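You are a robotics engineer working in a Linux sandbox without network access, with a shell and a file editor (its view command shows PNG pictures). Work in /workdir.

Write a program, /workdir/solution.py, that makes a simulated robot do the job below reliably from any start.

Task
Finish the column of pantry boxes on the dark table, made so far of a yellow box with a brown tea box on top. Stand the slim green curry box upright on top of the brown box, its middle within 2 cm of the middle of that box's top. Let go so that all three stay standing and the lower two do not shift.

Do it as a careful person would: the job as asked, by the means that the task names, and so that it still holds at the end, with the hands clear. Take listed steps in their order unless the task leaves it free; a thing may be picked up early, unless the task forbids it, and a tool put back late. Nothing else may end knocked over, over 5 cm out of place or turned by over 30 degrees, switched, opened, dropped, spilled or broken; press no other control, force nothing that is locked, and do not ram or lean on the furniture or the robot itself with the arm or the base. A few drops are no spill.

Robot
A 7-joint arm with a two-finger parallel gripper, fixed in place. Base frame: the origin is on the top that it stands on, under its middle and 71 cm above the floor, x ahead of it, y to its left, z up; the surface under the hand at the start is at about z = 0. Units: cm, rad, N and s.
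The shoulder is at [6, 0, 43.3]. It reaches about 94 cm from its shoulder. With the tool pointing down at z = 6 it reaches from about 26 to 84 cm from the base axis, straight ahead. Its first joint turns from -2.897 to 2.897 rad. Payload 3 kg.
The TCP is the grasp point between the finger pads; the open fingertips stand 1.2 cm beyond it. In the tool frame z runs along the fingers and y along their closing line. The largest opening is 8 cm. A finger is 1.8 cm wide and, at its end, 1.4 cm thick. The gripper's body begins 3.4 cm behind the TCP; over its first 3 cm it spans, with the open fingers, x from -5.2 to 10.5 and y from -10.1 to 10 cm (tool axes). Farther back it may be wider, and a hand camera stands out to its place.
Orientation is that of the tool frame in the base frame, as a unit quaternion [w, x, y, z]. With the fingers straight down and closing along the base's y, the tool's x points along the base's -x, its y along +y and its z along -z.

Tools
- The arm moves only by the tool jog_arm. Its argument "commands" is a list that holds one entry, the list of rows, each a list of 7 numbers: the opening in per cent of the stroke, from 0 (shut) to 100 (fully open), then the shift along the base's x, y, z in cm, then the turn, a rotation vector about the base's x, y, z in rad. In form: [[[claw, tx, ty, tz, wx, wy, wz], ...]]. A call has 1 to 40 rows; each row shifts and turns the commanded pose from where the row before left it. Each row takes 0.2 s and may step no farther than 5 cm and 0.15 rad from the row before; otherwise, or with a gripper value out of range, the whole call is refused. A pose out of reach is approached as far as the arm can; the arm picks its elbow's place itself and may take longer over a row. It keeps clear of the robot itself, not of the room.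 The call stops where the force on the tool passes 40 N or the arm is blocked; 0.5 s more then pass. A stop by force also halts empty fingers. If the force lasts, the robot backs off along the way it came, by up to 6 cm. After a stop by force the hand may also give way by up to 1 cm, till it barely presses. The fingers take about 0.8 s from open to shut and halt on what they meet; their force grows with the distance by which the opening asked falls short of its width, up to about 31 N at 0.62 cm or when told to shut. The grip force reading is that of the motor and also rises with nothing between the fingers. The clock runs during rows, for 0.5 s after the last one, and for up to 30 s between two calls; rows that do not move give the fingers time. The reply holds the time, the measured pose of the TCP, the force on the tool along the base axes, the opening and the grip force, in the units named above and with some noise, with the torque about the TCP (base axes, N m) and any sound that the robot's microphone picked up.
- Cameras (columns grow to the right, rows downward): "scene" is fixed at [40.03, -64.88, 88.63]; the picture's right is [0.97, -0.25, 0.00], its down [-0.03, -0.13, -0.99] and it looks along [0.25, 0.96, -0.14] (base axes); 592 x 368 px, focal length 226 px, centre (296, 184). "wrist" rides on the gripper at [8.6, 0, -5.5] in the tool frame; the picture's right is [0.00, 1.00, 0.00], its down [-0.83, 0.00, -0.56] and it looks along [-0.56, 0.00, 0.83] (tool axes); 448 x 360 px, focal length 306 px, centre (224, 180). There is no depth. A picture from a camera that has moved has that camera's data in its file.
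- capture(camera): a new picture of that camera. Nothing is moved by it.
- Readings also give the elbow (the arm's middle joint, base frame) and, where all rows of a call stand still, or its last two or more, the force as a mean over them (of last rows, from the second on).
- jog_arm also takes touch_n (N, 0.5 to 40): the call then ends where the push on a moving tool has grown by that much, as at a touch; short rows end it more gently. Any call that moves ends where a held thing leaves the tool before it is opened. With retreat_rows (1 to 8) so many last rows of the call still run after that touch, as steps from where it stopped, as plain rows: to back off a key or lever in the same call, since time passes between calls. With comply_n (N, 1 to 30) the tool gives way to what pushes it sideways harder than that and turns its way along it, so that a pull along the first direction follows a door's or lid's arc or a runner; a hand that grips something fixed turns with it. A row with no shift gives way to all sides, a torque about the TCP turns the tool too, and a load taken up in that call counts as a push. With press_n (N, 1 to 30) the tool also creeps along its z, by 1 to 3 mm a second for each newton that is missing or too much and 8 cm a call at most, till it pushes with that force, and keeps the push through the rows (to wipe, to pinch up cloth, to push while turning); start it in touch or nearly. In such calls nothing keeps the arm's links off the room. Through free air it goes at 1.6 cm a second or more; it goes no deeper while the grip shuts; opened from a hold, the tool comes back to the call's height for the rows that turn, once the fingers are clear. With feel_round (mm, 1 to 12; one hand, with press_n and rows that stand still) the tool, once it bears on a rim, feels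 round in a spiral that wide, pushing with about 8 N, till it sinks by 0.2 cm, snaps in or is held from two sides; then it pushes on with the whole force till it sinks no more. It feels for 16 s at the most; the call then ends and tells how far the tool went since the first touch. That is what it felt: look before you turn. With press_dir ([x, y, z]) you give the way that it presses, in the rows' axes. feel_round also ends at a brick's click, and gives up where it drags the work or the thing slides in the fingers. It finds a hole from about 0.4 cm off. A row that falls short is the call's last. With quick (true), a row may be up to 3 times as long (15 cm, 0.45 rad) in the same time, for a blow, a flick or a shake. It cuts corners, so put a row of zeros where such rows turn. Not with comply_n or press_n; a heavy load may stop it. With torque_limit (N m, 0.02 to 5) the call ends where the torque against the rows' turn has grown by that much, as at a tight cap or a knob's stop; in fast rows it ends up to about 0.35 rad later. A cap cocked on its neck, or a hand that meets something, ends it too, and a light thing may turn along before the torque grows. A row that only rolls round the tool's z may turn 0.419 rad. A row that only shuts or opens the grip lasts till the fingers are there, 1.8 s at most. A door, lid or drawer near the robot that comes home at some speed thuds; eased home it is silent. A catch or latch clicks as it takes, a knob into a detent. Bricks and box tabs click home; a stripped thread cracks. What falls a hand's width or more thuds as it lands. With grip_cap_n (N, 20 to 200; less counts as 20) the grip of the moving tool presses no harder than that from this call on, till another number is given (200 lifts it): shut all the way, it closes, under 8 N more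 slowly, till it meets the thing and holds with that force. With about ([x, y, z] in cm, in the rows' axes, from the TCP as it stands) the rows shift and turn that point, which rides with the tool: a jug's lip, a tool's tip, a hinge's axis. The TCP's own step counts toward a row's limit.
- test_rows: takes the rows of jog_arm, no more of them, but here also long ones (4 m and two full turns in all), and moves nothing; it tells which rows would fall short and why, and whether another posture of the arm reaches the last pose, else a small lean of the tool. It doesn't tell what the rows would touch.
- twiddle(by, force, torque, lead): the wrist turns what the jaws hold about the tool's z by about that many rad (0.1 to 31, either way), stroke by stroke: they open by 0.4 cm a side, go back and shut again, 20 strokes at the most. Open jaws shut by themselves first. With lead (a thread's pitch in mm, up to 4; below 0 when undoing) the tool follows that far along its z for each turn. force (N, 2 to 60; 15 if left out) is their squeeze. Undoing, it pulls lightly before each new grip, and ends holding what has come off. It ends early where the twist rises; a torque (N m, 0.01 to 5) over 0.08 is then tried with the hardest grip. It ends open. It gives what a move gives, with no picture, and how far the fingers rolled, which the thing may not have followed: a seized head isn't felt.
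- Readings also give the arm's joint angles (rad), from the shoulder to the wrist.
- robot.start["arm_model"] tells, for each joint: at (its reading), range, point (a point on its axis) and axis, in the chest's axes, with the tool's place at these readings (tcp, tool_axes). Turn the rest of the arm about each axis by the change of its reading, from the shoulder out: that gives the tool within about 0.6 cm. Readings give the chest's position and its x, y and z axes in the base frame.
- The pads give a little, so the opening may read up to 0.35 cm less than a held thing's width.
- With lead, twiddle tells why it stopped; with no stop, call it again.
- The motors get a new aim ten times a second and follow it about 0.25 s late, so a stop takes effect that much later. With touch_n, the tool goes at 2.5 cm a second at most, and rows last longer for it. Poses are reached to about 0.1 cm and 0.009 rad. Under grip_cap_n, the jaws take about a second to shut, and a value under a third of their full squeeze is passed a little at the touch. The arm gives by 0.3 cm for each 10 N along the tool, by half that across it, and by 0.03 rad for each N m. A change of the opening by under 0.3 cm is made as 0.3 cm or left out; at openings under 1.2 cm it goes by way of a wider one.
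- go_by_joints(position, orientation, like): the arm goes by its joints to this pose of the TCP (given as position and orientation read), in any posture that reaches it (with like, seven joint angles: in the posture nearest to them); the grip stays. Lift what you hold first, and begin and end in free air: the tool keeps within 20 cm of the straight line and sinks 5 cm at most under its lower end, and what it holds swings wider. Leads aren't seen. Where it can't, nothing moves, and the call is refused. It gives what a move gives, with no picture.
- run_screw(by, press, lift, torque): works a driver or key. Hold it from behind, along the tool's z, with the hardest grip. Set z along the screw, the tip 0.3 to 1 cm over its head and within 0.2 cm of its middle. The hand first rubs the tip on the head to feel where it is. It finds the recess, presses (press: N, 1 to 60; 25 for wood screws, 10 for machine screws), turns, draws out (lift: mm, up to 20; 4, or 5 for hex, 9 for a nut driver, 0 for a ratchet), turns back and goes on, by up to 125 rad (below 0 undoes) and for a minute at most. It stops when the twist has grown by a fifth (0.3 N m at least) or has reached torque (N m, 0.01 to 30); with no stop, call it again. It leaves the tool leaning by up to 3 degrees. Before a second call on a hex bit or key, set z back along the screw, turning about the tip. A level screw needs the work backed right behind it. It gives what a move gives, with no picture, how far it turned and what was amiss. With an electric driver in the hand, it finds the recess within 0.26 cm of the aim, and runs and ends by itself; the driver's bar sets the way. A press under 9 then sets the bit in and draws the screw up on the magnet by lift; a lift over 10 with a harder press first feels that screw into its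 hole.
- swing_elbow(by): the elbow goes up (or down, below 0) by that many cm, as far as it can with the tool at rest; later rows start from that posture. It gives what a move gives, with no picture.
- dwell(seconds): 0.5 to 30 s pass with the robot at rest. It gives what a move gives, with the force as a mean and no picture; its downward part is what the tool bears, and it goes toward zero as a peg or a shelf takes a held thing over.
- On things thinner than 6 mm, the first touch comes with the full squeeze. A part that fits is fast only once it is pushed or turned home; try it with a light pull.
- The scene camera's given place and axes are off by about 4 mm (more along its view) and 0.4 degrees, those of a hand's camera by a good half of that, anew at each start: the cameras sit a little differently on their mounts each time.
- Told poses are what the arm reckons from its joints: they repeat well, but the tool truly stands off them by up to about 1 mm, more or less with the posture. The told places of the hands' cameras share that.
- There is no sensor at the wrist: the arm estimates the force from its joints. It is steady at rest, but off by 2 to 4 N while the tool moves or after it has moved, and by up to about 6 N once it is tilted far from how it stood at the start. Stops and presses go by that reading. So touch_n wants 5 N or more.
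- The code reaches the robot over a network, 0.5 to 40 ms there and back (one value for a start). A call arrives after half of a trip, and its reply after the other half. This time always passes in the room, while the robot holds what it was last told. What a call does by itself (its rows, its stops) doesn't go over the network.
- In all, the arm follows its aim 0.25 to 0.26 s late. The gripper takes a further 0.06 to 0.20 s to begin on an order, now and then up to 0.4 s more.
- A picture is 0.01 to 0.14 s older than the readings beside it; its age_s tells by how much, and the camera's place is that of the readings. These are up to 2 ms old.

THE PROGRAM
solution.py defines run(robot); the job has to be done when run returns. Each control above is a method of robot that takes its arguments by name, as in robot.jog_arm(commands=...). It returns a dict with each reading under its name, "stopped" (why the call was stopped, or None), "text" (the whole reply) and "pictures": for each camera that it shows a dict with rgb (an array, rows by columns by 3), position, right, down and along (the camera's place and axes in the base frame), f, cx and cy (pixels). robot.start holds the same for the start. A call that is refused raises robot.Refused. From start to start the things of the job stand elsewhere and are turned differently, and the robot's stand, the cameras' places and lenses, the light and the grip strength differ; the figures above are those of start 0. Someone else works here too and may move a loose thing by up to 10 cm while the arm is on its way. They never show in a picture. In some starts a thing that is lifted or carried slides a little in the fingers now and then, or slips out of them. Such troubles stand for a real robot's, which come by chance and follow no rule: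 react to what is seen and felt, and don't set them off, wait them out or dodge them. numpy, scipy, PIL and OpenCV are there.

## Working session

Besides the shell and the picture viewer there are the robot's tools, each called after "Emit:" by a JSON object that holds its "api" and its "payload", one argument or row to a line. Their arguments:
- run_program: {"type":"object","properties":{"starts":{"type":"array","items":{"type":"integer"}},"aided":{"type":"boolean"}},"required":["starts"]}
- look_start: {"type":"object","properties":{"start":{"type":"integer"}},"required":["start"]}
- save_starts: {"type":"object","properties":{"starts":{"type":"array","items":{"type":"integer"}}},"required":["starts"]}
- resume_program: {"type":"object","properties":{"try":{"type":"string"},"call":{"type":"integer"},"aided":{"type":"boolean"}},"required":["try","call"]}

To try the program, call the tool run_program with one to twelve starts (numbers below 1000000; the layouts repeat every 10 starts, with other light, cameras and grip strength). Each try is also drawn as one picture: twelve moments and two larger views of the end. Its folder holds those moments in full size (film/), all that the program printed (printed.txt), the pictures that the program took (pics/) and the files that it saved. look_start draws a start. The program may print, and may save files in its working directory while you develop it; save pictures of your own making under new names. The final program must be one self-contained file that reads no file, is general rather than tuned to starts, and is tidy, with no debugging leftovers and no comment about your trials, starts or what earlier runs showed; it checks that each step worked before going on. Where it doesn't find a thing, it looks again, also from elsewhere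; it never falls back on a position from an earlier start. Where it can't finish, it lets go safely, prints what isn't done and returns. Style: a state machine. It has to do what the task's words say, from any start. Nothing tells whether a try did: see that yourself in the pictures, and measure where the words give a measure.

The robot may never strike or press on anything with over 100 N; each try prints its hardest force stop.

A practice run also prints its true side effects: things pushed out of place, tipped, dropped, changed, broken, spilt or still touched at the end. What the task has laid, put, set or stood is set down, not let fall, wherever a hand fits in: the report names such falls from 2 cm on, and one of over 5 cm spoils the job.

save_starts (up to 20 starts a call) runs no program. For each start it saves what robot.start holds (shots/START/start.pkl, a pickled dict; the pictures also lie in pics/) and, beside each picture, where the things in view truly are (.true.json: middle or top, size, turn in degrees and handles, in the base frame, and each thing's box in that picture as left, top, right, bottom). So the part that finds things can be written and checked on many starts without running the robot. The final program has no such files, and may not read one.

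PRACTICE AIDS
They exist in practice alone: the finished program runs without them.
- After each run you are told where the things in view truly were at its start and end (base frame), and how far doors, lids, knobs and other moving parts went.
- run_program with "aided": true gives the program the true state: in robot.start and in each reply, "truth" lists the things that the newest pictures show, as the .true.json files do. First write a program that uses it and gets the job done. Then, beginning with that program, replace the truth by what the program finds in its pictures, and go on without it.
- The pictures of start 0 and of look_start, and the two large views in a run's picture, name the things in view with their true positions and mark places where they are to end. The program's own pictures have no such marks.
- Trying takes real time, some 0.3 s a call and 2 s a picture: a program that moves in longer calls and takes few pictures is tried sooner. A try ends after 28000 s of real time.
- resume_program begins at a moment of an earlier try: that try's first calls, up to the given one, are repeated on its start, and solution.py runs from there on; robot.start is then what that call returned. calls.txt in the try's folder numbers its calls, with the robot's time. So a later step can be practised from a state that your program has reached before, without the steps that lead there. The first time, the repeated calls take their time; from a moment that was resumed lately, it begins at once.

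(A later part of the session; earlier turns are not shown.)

```bash
cd /workdir; cat src/[abc]_*.py > solution.py; wc solution.py; python3 -c "import ast;ast.parse(open('solution.py').read())"; grep -n "open(\|pickle\|truth" solution.py; cat src/a_base.py
```

```text
 1468  9151 73858 solution.py
"""Stand the green curry box upright on the brown tea box that tops the column.

The three boxes are found by fitting models of them to the camera pictures. A state machine
(class Job) picks the curry box up, sets it down by touch and checks the outcome of each step.
Lengths are in cm and angles in rad; poses are in the base frame unless said otherwise.
"""
import functools
import itertools
from collections import Counter, namedtuple
from operator import itemgetter

import cv2
import numpy as np
from scipy.spatial.transform import Rotation

X, Y, Z = np.eye(3)
first = itemgetter(0)

# Width, thickness and height of the boxes, and the levels they stand on.
CURRY = np.array([8.0, 2.8, 16.0])
TEA = np.array([7.5, 6.0, 12.0])
BARLEY = np.array([11.0, 6.0, 15.0])
TABLE = 0.0
COLUMN_TOP = TABLE + BARLEY[2] + TEA[2]
DISHES = 6.0    # height allowed for small things on the table

# The tool pointing down, its largest opening, and its camera in the tool frame.
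DOWN = np.diag([-1.0, 1.0, -1.0])
STROKE = 8.0
CAMERA_AT = np.array([8.6, 0.0, -5.5])
CAMERA_LEAN = np.radians(34.0)
CAMERA_ALONG = np.array([-np.sin(CAMERA_LEAN), 0.0, np.cos(CAMERA_LEAN)])


class Trouble(Exception):
    """The job cannot be finished."""


class Dropped(Exception):
    """The curry box is no longer between the fingers."""


# ---------------------------------------------------------------- geometry

def turn(vector):
    """The rotation matrix of a rotation vector, or of each of several."""
    return cv2.Rodrigues(vector)[0] if vector.ndim == 1 else Rotation.from_rotvec(vector).as_matrix()


def turn_between(a, b):
    """The rotation vector that takes one rotation matrix to another."""
    return cv2.Rodrigues(b @ a.T)[0].ravel()


def unit(v):
    return v / max(np.linalg.norm(v), 1e-9)


def level(v):
    return v * (1, 1, 0)


class Pose:
    """A position p and a rotation matrix R."""

    def __init__(self, p=(0, 0, 0), R=np.eye(3)):
        self.p, self.R = np.array(p, float), np.array(R, float)

    def __matmul__(self, other):
        return Pose(self.p + self.R @ other.p, self.R @ other.R)

    def inverse(self):
        return Pose(-self.R.T @ self.p, self.R.T)

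    def shifted(self, by):
        return Pose(self.p + by, self.R)

    def backed(self, by):
        return self.shifted(-by * self.R[:, 2])

    def raised_to(self, z):
        return self.shifted(max(0, z - self.p[2]) * Z)

    def turned(self, spin, about):
        return Pose(about + turn(spin) @ (self.p - about), turn(spin) @ self.R)

    def toward(self, other, share):
        return Pose(self.p + share * (other.p - self.p), turn(share * turn_between(self.R, other.R)) @ self.R)

    def to_base(self, points):
        return points @ self.R.T + self.p

    def to_local(self, points):
        return (points - self.p) @ self.R


def sweep(*poses):
    """Poses at close intervals along the straight ways from each pose to the next."""
    steps = [poses[0]]
    for a, b in zip(poses, poses[1:]):
        n = int(1 + np.linalg.norm(b.p - a.p) / 2 + np.linalg.norm(turn_between(a.R, b.R)) / 0.15)
        steps += [a.toward(b, k / n) for k in range(1, n + 1)]
    return steps


class Box:
    """A cuboid with its middle at a pose."""

    def __init__(self, pose, size):
        self.pose, self.half = pose, np.array(size, float) / 2

    @staticmethod
    def spanning(low, high):
        return Box(Pose(np.add(low, high) / 2), np.subtract(high, low))

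    def carried_by(self, frame):
        return Box(frame @ self.pose, 2 * self.half)

    def corners(self):
        return self.pose.to_base(np.array(list(itertools.product((-1, 1), repeat=3))) * self.half)

    def skin(self, step=1.0):
        """Points all over its surface."""
        axes = [np.linspace(-h, h, int(np.ceil(2 * h / step)) + 1) for h in self.half]
        grid = np.stack(np.meshgrid(*axes), -1).reshape(-1, 3)
        return self.pose.to_base(grid[np.isclose(np.abs(grid), self.half).any(1)])

    def distance(self, points):
        """How far each point lies outside it; negative within."""
        out = np.abs(self.pose.R.T @ points.T - (self.pose.p @ self.pose.R)[:, None]) - self.half[:, None]
        return np.sqrt(np.square(np.maximum(out, 0)).sum(0)) + np.minimum(out.max(0), 0)


def clearance(points, poses, obstacles):
    """Least distance from the obstacles of points that ride with the tool through these poses."""
    return min((box.carried_by(pose.inverse()).distance(points).min() for pose in poses for box in obstacles),
               default=np.inf)


def apart(a, b):
    """How far the corners of the curry box lie apart in two poses."""
    return np.linalg.norm(Box(a, CURRY).corners() - Box(b, CURRY).corners(), axis=1).max()


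def lowest(curry):
    """The height of the curry box's lowest corner."""
    return Box(curry, CURRY).corners()[:, 2].min()


def resting_axes(curry):
    """Axes on the curry box, z through its uppermost face and x along that face; and its size along them."""
    up = np.argmax(np.abs(curry.R[2]))
    across, along = sorted((k for k in range(3) if k != up), key=lambda k: CURRY[k])
    x, z = np.eye(3)[along], np.eye(3)[up] * np.sign(curry.R[2, up])
    return Pose(R=np.c_[x, np.cross(z, x), z]), CURRY[[along, across, up]]


def at_rest(curry):
    """The nearest pose in which the curry box has a face on the table."""
    axes, size = resting_axes(curry)
    x = curry.R @ axes.R[:, 0]
    return Pose(level(curry.p) + Z * (TABLE + size[2] / 2), turn(Z * np.arctan2(x[1], x[0])) @ axes.R.T)


def layer(height):
    """Everything up to that height over the table."""
    return Box.spanning((-300, -300, -100), (300, 300, TABLE + height))


# ---------------------------------------------------------------- the arm

# Points on the outside of the gripper's body, its camera and the last link, in the tool frame.
HAND = np.vstack([Box.spanning(*span).skin(1.3) for span in (
    ((-2.0, -10.3, -6.0), (2.0, 10.3, -3.4)),
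    ((-2.6, -10.4, -13.0), (2.6, 10.4, -6.0)),
    ((-3.2, -6.0, -13.0), (3.2, 6.0, -7.0)),
    ((-5.3, -2.0, -9.2), (-2.0, 2.0, -4.8)),
    ((2.0, -0.8, -10.5), (8.0, 0.8, -7.2)),
    ((7.6, -1.6, -9.2), (11.4, 1.6, -5.3)),
    ((-3.5, -9.2, -16.3), (3.5, 0.0, -11.5)))]
    + [[4.4 * np.cos(a), 4.4 * np.sin(a), z] for a in np.arange(0, 6.28, 0.3) for z in np.arange(-11.3, -28, -2)])

# Points on a finger pad, as seen along the closing line.
PAD = Box.spanning((-0.9, 0, -1.0), (0.9, 0, 1.2)).skin(0.2)

# Balls round the elbow and forearm: how far back from the wrist, how far out along its hinge, and radius.
FOREARM = np.array([(38, 0, 9.0), (30, 0, 6.5), (23, 0, 6.2), (17, 4.5, 5.0), (12, 7, 4.5), (6, 8.5, 4.5),
                    (0, 8, 5.2), (0, 4, 5.2), (0, -0.5, 5.2)])

# The robot's own mast, and postures that lead the forearm out from behind it.
MAST = Box.spanning((-19.5, 14, 0), (-13, 21, 110))
ROUND_THE_MAST = np.array([[0.51, -1.38, 1.14, 2.33, 0.83, 1.47, 1.76],
                           [1.40, -0.86, 0.74, 1.86, 0.48, 2.02, 1.74],
                           [1.97, -1.10, 0.37, 1.57, 0.55, 1.91, 1.61],
                           [1.22, -0.56, -0.06, 0.85, 0.55, 1.68, 1.43],
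                           [0.90, -0.10, 0.20, 1.80, 0.03, 1.45, 1.10]])


def fingers(gap):
    """The fingers at that opening, as boxes in the tool frame."""
    return [Box(Pose((0, side * (gap + thick) / 2, z)), (wide, thick, long))
            for side in (-1, 1) for wide, thick, z, long in ((1.8, 1.4, 0.1, 2.2), (2.1, 2.6, -2.3, 2.6))]


@functools.cache
def finger_points(gap):
    return np.vstack([part.skin() for part in fingers(gap)])


@functools.cache
def hand_points(gap):
    return np.vstack([HAND, finger_points(gap)])


def laden_hand(hold):
    """Points on the hand and on the curry box that it holds in that pose."""
    return np.vstack([HAND, Box(hold, CURRY).skin(2.0)])


def pointing(heading, lean=0.0):
    """Fingers down, leant about their closing line with the camera going up, then turned about the vertical."""
    return turn(heading * Z) @ turn(lean * Y) @ DOWN


def lookout(target, distance, heading, slant):
    """The tool pose from which the wrist camera looks at the target, slanted that much from straight down."""
    R = pointing(heading, CAMERA_LEAN - slant)
    return Pose(target - R @ (CAMERA_AT + distance * CAMERA_ALONG), R)


class Arm:
    """The arm's kinematics and moves, and its latest readings."""

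    def __init__(self, robot):
        self.robot, self.reading = robot, robot.start
        self.claw, self.aim = 100.0, self.pose
        self.margin = 1.5   # room that plans leave round the forearm
        self.failed = []    # tool poses of grasps that did not come off
        model, chest = robot.start["arm_model"], np.array(robot.start["chest position"])
        self.zero, self.limits = np.array(model["at"]), np.array(model["range"])
        self.points = np.array(model["point"]) + chest
        self.axes = np.array([unit(np.array(axis)) for axis in model["axis"]])
        self.twists = np.zeros((7, 4, 4))
        self.twists[:, :3, :3] = np.cross(np.eye(3), self.axes[:, None])
        self.twists[:, :3, 3] = np.cross(self.points, self.axes)
        self.tool = Pose(model["tcp"] + chest, Rotation.from_matrix(np.transpose(model["tool_axes"])).as_matrix())

    @property
    def pose(self):
        w, x, y, z = self.reading["orientation"]
        return Pose(self.reading["position"], Rotation.from_quat([x, y, z, w]).as_matrix())

    @property
    def joints(self):
        return np.array(self.reading["joint angles"])

    @property
    def gap(self):
        return self.reading["finger_gap"]

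    def distrust(self, tool):
        """A cost for each grasp like this one that has failed."""
        return 2.0 * sum(np.linalg.norm(tool.p - other.p) < 1.5 and np.linalg.norm(turn_between(tool.R, other.R)) < 0.2
                         for other in self.failed)

    def forward(self, joints):
        """The tool pose, and a point and an axis for each joint."""
        angles = (joints - self.zero)[:, None, None]
        moves = np.eye(4) + np.sin(angles) * self.twists + (1 - np.cos(angles)) * self.twists @ self.twists
        moves = np.array(list(itertools.accumulate(moves, np.matmul)))
        p, R = moves[:, :3, 3], moves[:, :3, :3]
        points, axes = (R @ self.points[..., None])[..., 0] + p, (R @ self.axes[..., None])[..., 0]
        return Pose(p[-1], R[-1]) @ self.tool, points, axes

    def posture(self, pose, seed, spare=0.15):
        """Joint angles near the seed that reach the pose with that much of their ranges to spare, or None."""
        low, high = self.limits[:, 0] + spare, self.limits[:, 1] - spare
        low[3] = 0.45 + spare
        joints, misses = np.clip(seed, low, high), [np.inf] * 5
        while len(misses) < 55:
            tool, points, axes = self.forward(joints)
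            error = np.concatenate([(pose.p - tool.p) / 30, turn_between(tool.R, pose.R)])
            misses.append(np.linalg.norm(error))
            if misses[-1] < 3e-3:
                return joints
            if misses[-1] > 0.9 * misses[-6]:
                break
            J = np.vstack([np.cross(axes, tool.p - points).T / 30, axes.T])
            room = np.clip(np.minimum(joints - low, high - joints) / 0.5, 0.05, 1) * (1, 1, 0.3, 1, 1, 1, 1)
            step = room * (J.T @ np.linalg.solve((J * room) @ J.T + 1e-3 * np.eye(6), error))
            joints = np.clip(joints + step * min(1, 0.3 / np.abs(step).max()), low, high)
        return None

    def postures(self, poses, obstacles):
        """Chains of elbow-up postures through the poses, with the forearm clear of the obstacles."""
        if any(np.linalg.norm(pose.backed(21).p - self.points[0]) > 79 for pose in poses):
            return
        azimuth = np.arctan2(poses[0].p[1], poses[0].p[0])
        roll = azimuth - np.arctan2(poses[0].R[1, 1], poses[0].R[0, 1]) + np.pi / 2
        rolls = sorted(roll + 2 * np.pi * np.arange(-1, 2), key=lambda a: abs(a - self.limits[6].mean()))[:2]
        for swivel, wrist in itertools.product((0.0, -0.9, 0.9), rolls):
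            chain = [np.array([azimuth - 0.8 * swivel, 0.4, swivel, 1.7, 0.0, 1.2, wrist])]
            for pose in poses:
                joints = self.posture(pose, chain[-1])
                if joints is None or self.forearm_room(joints, obstacles) < self.margin:
                    break
                # Where the wrist is nearly straight, a small move of the tool spins the forearm round.
                spun = len(chain) > 1 and (joints[5] * chain[-1][5] < 0 or abs(joints[4] - chain[-1][4]) > 1)
                if spun or abs(joints[5]) < 0.3:
                    break
                chain.append(joints)
            else:
                yield chain[1:]

    def keeps_clear(self, poses, obstacles):
        """Whether the forearm can be expected to stay off the obstacles from the present posture on."""
        joints = self.joints
        for pose in sweep(self.pose, *poses):
            joints = self.posture(pose, joints, 0.03)
            if joints is None or self.forearm_room(joints, obstacles) < 0.6:
                self.margin += 1.0
                return False
        return True

    def forearm_room(self, joints, obstacles):
        """Least distance of the forearm from the obstacles, the mast and the things on the table."""
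        tool, points, axes = self.forward(joints)
        balls = np.vstack([points[5] - FOREARM[:, :1] * axes[4] + FOREARM[:, 1:2] * axes[5],
                           (points[5] + tool.backed(21).p) / 2])
        radii = np.r_[FOREARM[:, 2], 5.2]
        return min((box.distance(balls) - radii).min() for box in [MAST, layer(DISHES), *obstacles])

    def swing_is_clear(self, start, end, load, obstacles):
        """Whether the forearm and the points on the tool stay off the obstacles from one posture to another."""
        way = np.linspace(start, end, int(3 + (np.abs(end - start) * (35, 35, 25, 25, 12, 12, 5)).max()))
        return all(clearance(load, [self.forward(joints)[0]], obstacles) > 2.0
                   and self.forearm_room(joints, obstacles) > 1.0 for joints in way)

    def rows(self, here, poses, step):
        """Rows for jog_arm that lead from here through the poses."""
        rows = []
        for pose in poses:
            shift, spin = pose.p - here.p, turn_between(here.R, pose.R)
            n = int(np.ceil(max(0.5, np.linalg.norm(shift) / step, np.linalg.norm(spin) / min(0.14, step / 25))))
            rows += [[self.claw, *(shift / n).tolist(), *(spin / n).tolist()]] * n
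            here = pose
        return rows

    def jog(self, rows, **options):
        """Run any number of rows. True if all of them ran."""
        for done in range(0, len(rows), 40):
            self.reading = self.robot.jog_arm(commands=[rows[done:done + 40]], **options)
            if self.reading["stopped"] or "out of reach" in self.reading["text"]:
                return False
        return True

    def move(self, *poses, step=3.0, pressing=False, **options):
        """Go straight through the poses, step cm to a row, and come to rest. True if nothing stopped it.

        A tool that is pressing on something falls short of its aim, so its way is reckoned from that aim.
        """
        arrived = self.jog(self.rows(self.aim if pressing else self.pose, poses + poses[-1:], step), **options)
        self.aim = poses[-1] if arrived else self.pose
        return arrived

    def grip(self, gap):
        self.claw = float(np.clip(100 * gap / STROKE, 0, 100))
        self.jog([[self.claw, 0, 0, 0, 0, 0, 0]] * 2)

    def swing_to(self, joints):
        """Go by the joints, in stages short enough for the way to be known."""
        start = self.joints
        n = int(np.ceil((np.abs(joints - start) / (0.5, 0.5, 0.5, 0.5, 0.5, 0.5, 1.2)).max()))
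        for k in range(1, n + 1):
            like = start + (joints - start) * k / n
            tool = self.forward(like)[0]
            x, y, z, w = Rotation.from_matrix(tool.R).as_quat().tolist()
            try:
                self.reading = self.robot.go_by_joints(position=tool.p.tolist(), orientation=[w, x, y, z],
                                                       like=like.tolist())
            except self.robot.Refused:
                return False
            if self.reading["stopped"]:
                return False
        return True
```

```bash
cd /workdir; cat src/b_vision.py
```

```text
# ---------------------------------------------------------------- pictures and box models

def ramp(x, zero, one):
    """0 on one side, 1 on the other, and a straight slope between."""
    return np.clip((x - zero) / (one - zero), 0, 1)


def bilinear(table, layer, u, v):
    """Values between the pixels of one layer of a stack of pictures."""
    u, v = np.clip(u, 0, table.shape[2] - 1.001), np.clip(v, 0, table.shape[1] - 1.001)
    i, j = v.astype(int), u.astype(int)
    a, b, flat, row = v - i, u - j, table.ravel(), table.shape[2]
    k = (layer * table.shape[1] + i) * row + j
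    return (1 - a) * ((1 - b) * flat[k] + b * flat[k + 1]) + a * ((1 - b) * flat[k + row] + b * flat[k + row + 1])


class Carton:
    """What a box looks like: six faces of one colour, with pale patches printed on them.

    A patch is (axis of its face, side, its span along the next axis, its span along the one after),
    in halves of the box's size. Its glossy faces may mirror the colour of a neighbour.
    """

    def __init__(self, size, colour, mirrored, prints):
        self.size, self.colour, self.mirrored = size, colour, mirrored
        faces = [(axis, side, (-1, 1), (-1, 1)) for axis in range(3) for side in (-1, 1)]
        self.quads = np.array([self.quad(*patch) for patch in faces + prints])
        self.printed = np.arange(len(self.quads)) >= len(faces)
        # For each side of a patch, the face beyond it; -1 where it runs within a face.
        middles = (self.quads + np.roll(self.quads, -1, 1)) / size
        self.beyond = np.array([[next((k for k, (axis, side, *_) in enumerate(faces)
                                       if axis != patch[0] and np.isclose(middle[axis], side)), -1) for middle in sides]
                                for patch, sides in zip(faces + prints, middles)])

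    def quad(self, axis, side, span, other_span):
        corners = np.zeros((4, 3))
        corners[:, axis] = side
        corners[:, (axis + 1) % 3] = np.array(span)[[0, 1, 1, 0]]
        corners[:, (axis + 2) % 3] = np.array(other_span)[[0, 0, 1, 1]]
        return corners[::-side] * self.size / 2


BANDS_AND_LABELS = [(0, -1, (-1, 1), (0.85, 1)), (0, 1, (-1, 1), (0.85, 1)), (2, 1, (0.85, 1), (-1, 1)),
                    (1, -1, (-0.25, 0.88), (-0.87, 0.87)), (1, -1, (-0.85, -0.4), (-0.5, 0.5))]
CURRY_BOX = Carton(CURRY, "green", None,
                   BANDS_AND_LABELS + [(1, 1, (-0.06, 0.41), (-0.72, 0.72)), (1, 1, (-0.68, -0.25), (-0.93, 0.93))])
TEA_BOX = Carton(TEA, "brown", "yellow", BANDS_AND_LABELS + [(1, 1, (-0.08, 1), (-1, 1))])
BARLEY_BOX = Carton(BARLEY, "yellow", "brown", [])


class View:
    """One picture: its camera, how green, brown, yellow or pale each pixel is, its edges and the bare table."""

    def __init__(self, picture, hand=()):
        self.pose = Pose(picture["position"], np.transpose([picture[k] for k in ("right", "down", "along")]))
        self.f, self.centre = picture["f"], np.array([picture["cx"], picture["cy"]])
        rgb = cv2.GaussianBlur(np.float32(picture["rgb"]) / 255, (0, 0), 0.7)
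        hue, sat, val = cv2.split(cv2.cvtColor(rgb, cv2.COLOR_RGB2HSV))
        lit = ramp(val, 0.04, 0.08)
        self.colour = {"green": ramp(hue, 58, 70) * ramp(hue, 125, 108) * ramp(sat, 0.16, 0.34) * lit,
                       "brown": ramp(hue, 6, 12) * ramp(hue, 37, 32) * ramp(sat, 0.38, 0.52) * lit,
                       "yellow": ramp(hue, 34, 39) * ramp(hue, 62, 55) * ramp(sat, 0.36, 0.48) * lit}
        self.pale = ramp(val, 0.25, 0.45) * ramp(sat, 0.52, 0.4)
        self.hand = self.cover(hand)
        gx, gy = (cv2.Sobel(np.log(rgb + 0.1), cv2.CV_32F, *order) / 8 for order in ((1, 0), (0, 1)))
        self.edges = np.pad([(gx * gx).mean(2), (gx * gy).mean(2), (gy * gy).mean(2)], ((0, 0), (1, 1), (1, 1)))
        dark_and_plain = (val < 0.45) & (sat * val < 0.12) & ((gx * gx + gy * gy).mean(2) < 0.06 ** 2)
        self.bare = (cv2.erode(np.uint8(dark_and_plain), np.ones((3, 3))) > 0) & ~self.hand

    def project(self, points):
        local = self.pose.to_local(points)
        return self.centre + self.f * local[..., :2] / np.maximum(local[..., 2:], 0.5)

    def cover(self, boxes):
        """The pixels that these boxes may hide."""
        mask = np.zeros(self.pale.shape, np.uint8)
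        for box in boxes:
            points = box.skin(2.0)
            points = points[self.pose.to_local(points)[:, 2] > 1]
            if len(points) > 2:
                cv2.fillConvexPoly(mask, cv2.convexHull(self.project(points).astype(np.int32)), 1)
        return cv2.dilate(mask, np.ones((7, 7))) > 0

    def shows_near(self, colour, points):
        """Which of the points have some of that colour within a few cm of them in the picture."""
        sums, (u, v) = cv2.integral(self.colour[colour])[None], self.project(points).T
        r = 4 * self.f / np.maximum(self.pose.to_local(points)[:, 2], 5)
        return sum(a * b * bilinear(sums, 0, u + a * r, v + b * r) for a in (-1, 1) for b in (-1, 1)) > 0.15 * r * r


class Clutter:
    """Tells where other things may be: wherever no view looks through to the bare table or to these boxes."""

    def __init__(self, views, boxes=()):
        self.views = [(view, np.pad(view.bare | view.cover(boxes), 1)) for view in views]

    def hides(self, points):
        hidden = np.ones(len(points), bool)
        for view, free in self.views:
            u, v = np.clip(view.project(points) + 1, 0, np.array(free.shape[::-1]) - 1).astype(int).T
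            hidden &= ~free[v, u]
        return hidden

    def risk(self, points):
        """A measure of how likely the points are to meet something; low ones count most."""
        height = points[:, 2] - TABLE
        return self.hides(points) @ (np.exp(-height / 2.5) + 0.03 * ramp(height, 32, 20))


class Match:
    """Scores poses of one carton in one view, by the colours inside its faces and the edges around them."""

    def __init__(self, view, carton, occluders=()):
        self.view, self.carton = view, carton
        colour, pale = view.colour[carton.colour], view.pale
        plain = colour + (1 - colour) * (np.maximum(0.8 * pale, view.colour.get(carton.mirrored, 0)) - 1)
        printed = (1 - colour) * (0.8 * pale - 0.4) - 0.8 * colour
        clear = ~(view.cover(occluders) | view.hand) | (colour > 0.5)
        layers = np.array([plain, printed - plain, np.ones_like(plain)]) * clear
        self.sums = np.array([cv2.integral(layer, sdepth=cv2.CV_64F) for layer in layers])

    def outlines(self, p, R):
        """The patches that face the camera: pose index, whether printed, corners and sides in pixels,
        and how surely each side shows as an edge."""
        points = np.einsum("hij,qcj->hqci", R, self.carton.quads, optimize=True) + p[:, None, None]
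        ahead = ((points - self.view.pose.p) @ self.view.pose.R[:, 2]).min((1, 2)) > 0.5
        quads = self.view.project(points)
        sides = np.roll(quads, -1, 2) - quads
        area = ahead[:, None] * (quads[..., 0] * sides[..., 1] - quads[..., 1] * sides[..., 0]).sum(2) / 2
        which, patch = np.nonzero(area > 0)
        printed, beyond = self.carton.printed[patch], self.carton.beyond[patch]
        # The sides of a patch that is seen nearly edge on fall together, and must not count twice.
        broad = ramp(area / (np.abs(sides).max((2, 3)) + 1e-6), 0, 5)
        weights = np.where(printed[:, None], 0.7 * (beyond < 0), 1 - 0.75 * broad[which[:, None], beyond])
        return which, printed, quads[which, patch], sides[which, patch], weights * broad[which, patch, None]

    def inside(self, layer, corners, sides, steps):
        """Sum of a layer within each outline, from its summed-area table."""
        t = np.linspace(0, 1, steps + 1)
        u, v = corners[..., :1] + sides[..., :1] * (t[1:] + t[:-1]) / 2, corners[..., 1:] + sides[..., 1:] * t
        layer = np.reshape(layer, (-1, 1, 1)).astype(int)
        return (bilinear(self.sums, layer, u, v[..., 1:]) - bilinear(self.sums, layer, u, v[..., :-1])).sum((1, 2))

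    def along(self, corners, sides, steps, contrast=0.04):
        """How many pixels of each side lie on an edge of about that contrast or more, which runs its way."""
        t = (np.arange(steps) + 0.5) / steps
        du, dv = sides[..., :1], sides[..., 1:]
        xx, xy, yy = (bilinear(self.view.edges, k, corners[..., :1] + du * t + 0.5, corners[..., 1:] + dv * t + 0.5)
                      for k in range(3))
        length = np.hypot(du, dv) + 1e-6
        across = np.sqrt(np.maximum(xx * dv * dv - 2 * xy * du * dv + yy * du * du, 0)) / length
        return (across / (across + contrast) * length).mean(2)

    def score(self, p, R, edge_weight=0):
        steps = 12 if edge_weight else 5
        which, printed, corners, sides, weights = self.outlines(p, R)
        total = self.inside(printed, corners, sides, steps)
        if edge_weight:
            total += edge_weight * (weights * self.along(corners, sides, steps)).sum(1)
        return np.bincount(which, total, len(p))

    def sharpness(self, p, R):
        """How exactly the outlines lie on edges; unlike the score, it gains nothing by nearness to the camera."""
        which, _, corners, sides, weights = self.outlines(p, R)
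        total = np.bincount(which, (weights * self.along(corners, sides, 16, 0.3)).sum(1), len(p))
        return total * self.view.pose.to_local(p)[:, 2]

    def support(self, pose):
        """How well colours and edges bear the pose out (1 at best), and the share of the box that is in view."""
        _, printed, corners, sides, weights = self.outlines(pose.p[None], pose.R[None])
        seen = self.inside(2, corners, sides, 12)
        area = (corners[..., 0] * sides[..., 1] - corners[..., 1] * sides[..., 0]).sum(1) / 2
        colours = self.inside(printed, corners, sides, 12).sum() / max(seen @ np.where(printed, -0.6, 1), 1)
        length = (weights * np.linalg.norm(sides, axis=2)).sum()
        edges = (weights * self.along(corners, sides, 24)).sum() / max(length, 1)
        return colours, edges, seen[~printed].sum() / max(area[~printed].sum(), 1)


# ---------------------------------------------------------------- finding the boxes

Sighting = namedtuple("Sighting", "pose colours edges in_view")

PLACES = np.array([xy for xy in itertools.product(range(-100, 101, 2), repeat=2) if 20 < np.hypot(*xy) < 105], float)
HALF_TURNS = [np.diag(signs) for signs in ((1, 1, 1), (-1, -1, 1), (1, -1, -1), (-1, 1, -1))]
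UPRIGHT, ON_EDGE, FLAT = np.eye(3), turn(Y * np.pi / 2), turn(X * np.pi / 2)


def climb(score, start, spread, rounds=6, count=120):
    """Maximise a score by sampling ever more closely around the best tries."""
    random = np.random.default_rng(0)
    best, mean, cov = np.array(start, float), np.array(start, float), np.diag(np.square(spread))
    for _ in range(rounds):
        tries = np.vstack([best, random.multivariate_normal(mean, cov, count)])
        elite = tries[np.argsort(-score(tries))[:count // 8]]
        cov = 0.25 * cov + 0.75 * (elite - mean).T @ (elite - mean) / len(elite)
        best, mean = elite[0], elite.mean(0)
    return best


def score_of(score, pose, edge_weight=0):
    return score(pose.p[None], pose.R[None], edge_weight)[0]


def slide_to_fit(score, pose, spread, edge_weight=0, count=120):
    """The best pose that a shift on the level and a turn about the vertical make of this one."""
    def poses(x):
        return pose.p + level(x), turn(x[:, 2:] * Z) @ pose.R

    best = climb(lambda x: score(*poses(x), edge_weight), np.zeros(3), spread * np.array([1, 1, 0.2]), 6, count)
    p, R = poses(best[None])
    return Pose(p[0], R[0])


def scan(score, view, colour, z, rest, flips, places=PLACES):
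    """Rough poses of a box that rests that way with its middle at height z, one for each way round."""
    places = np.c_[places, np.full(len(places), z)]
    places = places[view.shows_near(colour, places)]
    if not len(places):
        return []
    turns = turn(np.outer(np.arange(6) * np.pi / 6, Z)) @ rest
    p, R = np.repeat(places, len(turns), 0), np.tile(turns, (len(places), 1, 1))
    best = [np.argmax(score(p, R @ flip)) for flip in flips]
    return [slide_to_fit(score, Pose(p[k], R[k] @ flip), 1.0) for k, flip in zip(best, flips)]


def column_of(tea):
    """The tea box at that pose and the barley box under it."""
    return [Box(tea, TEA), Box(tea.shifted(-Z * (TEA[2] + BARLEY[2]) / 2), BARLEY)]


def find_column(view, known=None, occluders=(), places=PLACES):
    """The best sighting of a brown box on a yellow one, or None. Its pose is the brown box's."""
    tea, barley = Match(view, TEA_BOX, occluders), Match(view, BARLEY_BOX, occluders)

    def score(p, R, edge_weight=0):
        upper, lower = tea.score(p, R, edge_weight), barley.score(p - Z * (TEA[2] + BARLEY[2]) / 2, R, edge_weight)
        return upper + lower + 2 * np.minimum(np.minimum(upper, lower), 0)

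    poses = scan(score, view, "brown", COLUMN_TOP - TEA[2] / 2, UPRIGHT, HALF_TURNS[:2], places) + [known] * bool(known)
    if not poses:
        return None
    pose = max((slide_to_fit(score, pose, 0.5, 12, 200) for pose in poses), key=lambda pose: score_of(score, pose, 12))
    pose = max((slide_to_fit(tea.score, Pose(pose.p, pose.R @ flip), 0.4, 8) for flip in HALF_TURNS[:2]),
               key=lambda pose: score_of(tea.score, pose, 1))
    return Sighting(pose, *tea.support(pose))


def follow_curry(view, tea, known):
    """A sighting of the curry box at or near the pose in which it was last seen."""
    match = Match(view, CURRY_BOX, column_of(tea) if tea else ())
    pose = slide_to_fit(match.score, slide_to_fit(match.score, known, 0.7), 0.3, 4)
    return Sighting(pose, *match.support(pose))


def find_curry(view, tea=None, known=None):
    """The best sighting of the curry box, standing or lying on the table or on the column, or None."""
    sighting = known and follow_curry(view, tea, known)
    if sighting and sighting.colours > 0.7 and apart(sighting.pose, known) < 1:
        return sighting
    match = Match(view, CURRY_BOX, column_of(tea) if tea else ())
    poses = []
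    for rest, flips in ((UPRIGHT, HALF_TURNS[:2]), (ON_EDGE, HALF_TURNS), (FLAT, HALF_TURNS)):
        rise = np.abs(rest[2]) @ CURRY / 2
        poses += scan(match.score, view, "green", TABLE + rise, rest, flips)
        if tea:
            on_top = tea.p[:2] + np.array(list(itertools.product((-2, 0, 2), repeat=2)))
            poses += [pose for pose in scan(match.score, view, "green", COLUMN_TOP + rise, rest, flips, on_top)
                      if np.linalg.norm(level(pose.p - tea.p)) < 5]
    if not poses:
        return None
    pose = slide_to_fit(match.score, max(poses, key=lambda pose: score_of(match.score, pose)), 0.3, 4)
    return Sighting(pose, *match.support(pose))


def find_fallen(views, tea, rough, before):
    """The pose of the fallen curry box from several views. It may rest aslant, if something is there to prop it.

    Besides its place and turn, the fit allows for a shift that is common to all the pictures.
    """
    matches = [Match(view, CURRY_BOX, column_of(tea)) for view in views]

    def fit(measure, pose, spread, tilt):
        def poses(x):
            R = turn(x[:, 2:5]) @ pose.R
            return np.c_[pose.p[:2] + x[:, :2], TABLE + np.abs(R[:, 2]) @ CURRY / 2], R

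        def score(x):
            p, R = poses(x)
            return sum(measure(match, p + x[:, 5:] @ match.view.pose.R.T, R) for match in matches)

        x = climb(score, np.zeros(8), (spread, spread, tilt, tilt, spread / 8, 0.2, 0.2, 0.3), 12, 240)[None]
        p, R = poses(x)
        return score(x)[0], Pose(p[0], R[0])

    _, pose = max((fit(Match.score, Pose(rough.p, rough.R @ flip), 1.5, 0.2) for flip in HALF_TURNS), key=first)
    level_score, level_pose = fit(Match.sharpness, at_rest(pose), 0.3, 0.0)
    footprint = Box(level_pose, CURRY - 1).skin(0.5) * (1, 1, 0) + TABLE * Z
    by_column = clearance(Box(pose, CURRY).skin(), [Pose()], column_of(tea)) < 1
    if not by_column and before.hides(footprint).mean() < 0.06 and apart(pose, level_pose) < 3:
        return level_pose
    score, pose = max((fit(Match.sharpness, pose.toward(level_pose, share), 0.2, 0.05) for share in (0, 0.5, 1)),
                      key=first)
    rights_itself = abs(pose.R[2, 2]) > np.cos(CURRY[1] / CURRY[2])
    return level_pose if rights_itself or score < 1.05 * level_score or apart(pose, at_rest(pose)) < 1.1 else pose


def find_held(view, tool, hold):
    """A sighting of the curry box, in the tool frame, after it may have slid or swung between the pads."""
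    match = Match(view, CURRY_BOX)

    def holds(x):
        swing = turn(x[:, 3:] * Y)
        return x[:, :3] + swing @ hold.p, swing @ hold.R

    def score(x, edge_weight=20):
        p, R = holds(x)
        at_pads = (np.abs(p[:, None] @ R)[:, 0] < CURRY / 2 + 2.5).all(1) & (np.abs(x[:, 1]) < 0.5)
        moved = np.abs(x) @ (1, 1, 1, 12)
        return np.where(at_pads, match.score(tool.to_base(p), tool.R @ R, edge_weight) - 150 * moved, -np.inf)

    rough = [climb(lambda x: score(x, 0), np.zeros(4), (1.0, 0.2, 1.2, swing), 8, 300) for swing in (0, 0.25)]
    fits = np.array([climb(score, x, (0.2, 0.1, 0.3, 0.03), 8, 160) for x in [np.zeros(4), *rough]])
    sightings = [Sighting(Pose(p, R), *match.support(tool @ Pose(p, R))) for p, R in zip(*holds(fits))]
    return sightings[np.argmax(score(fits) * [seen.edges for seen in sightings])]
```

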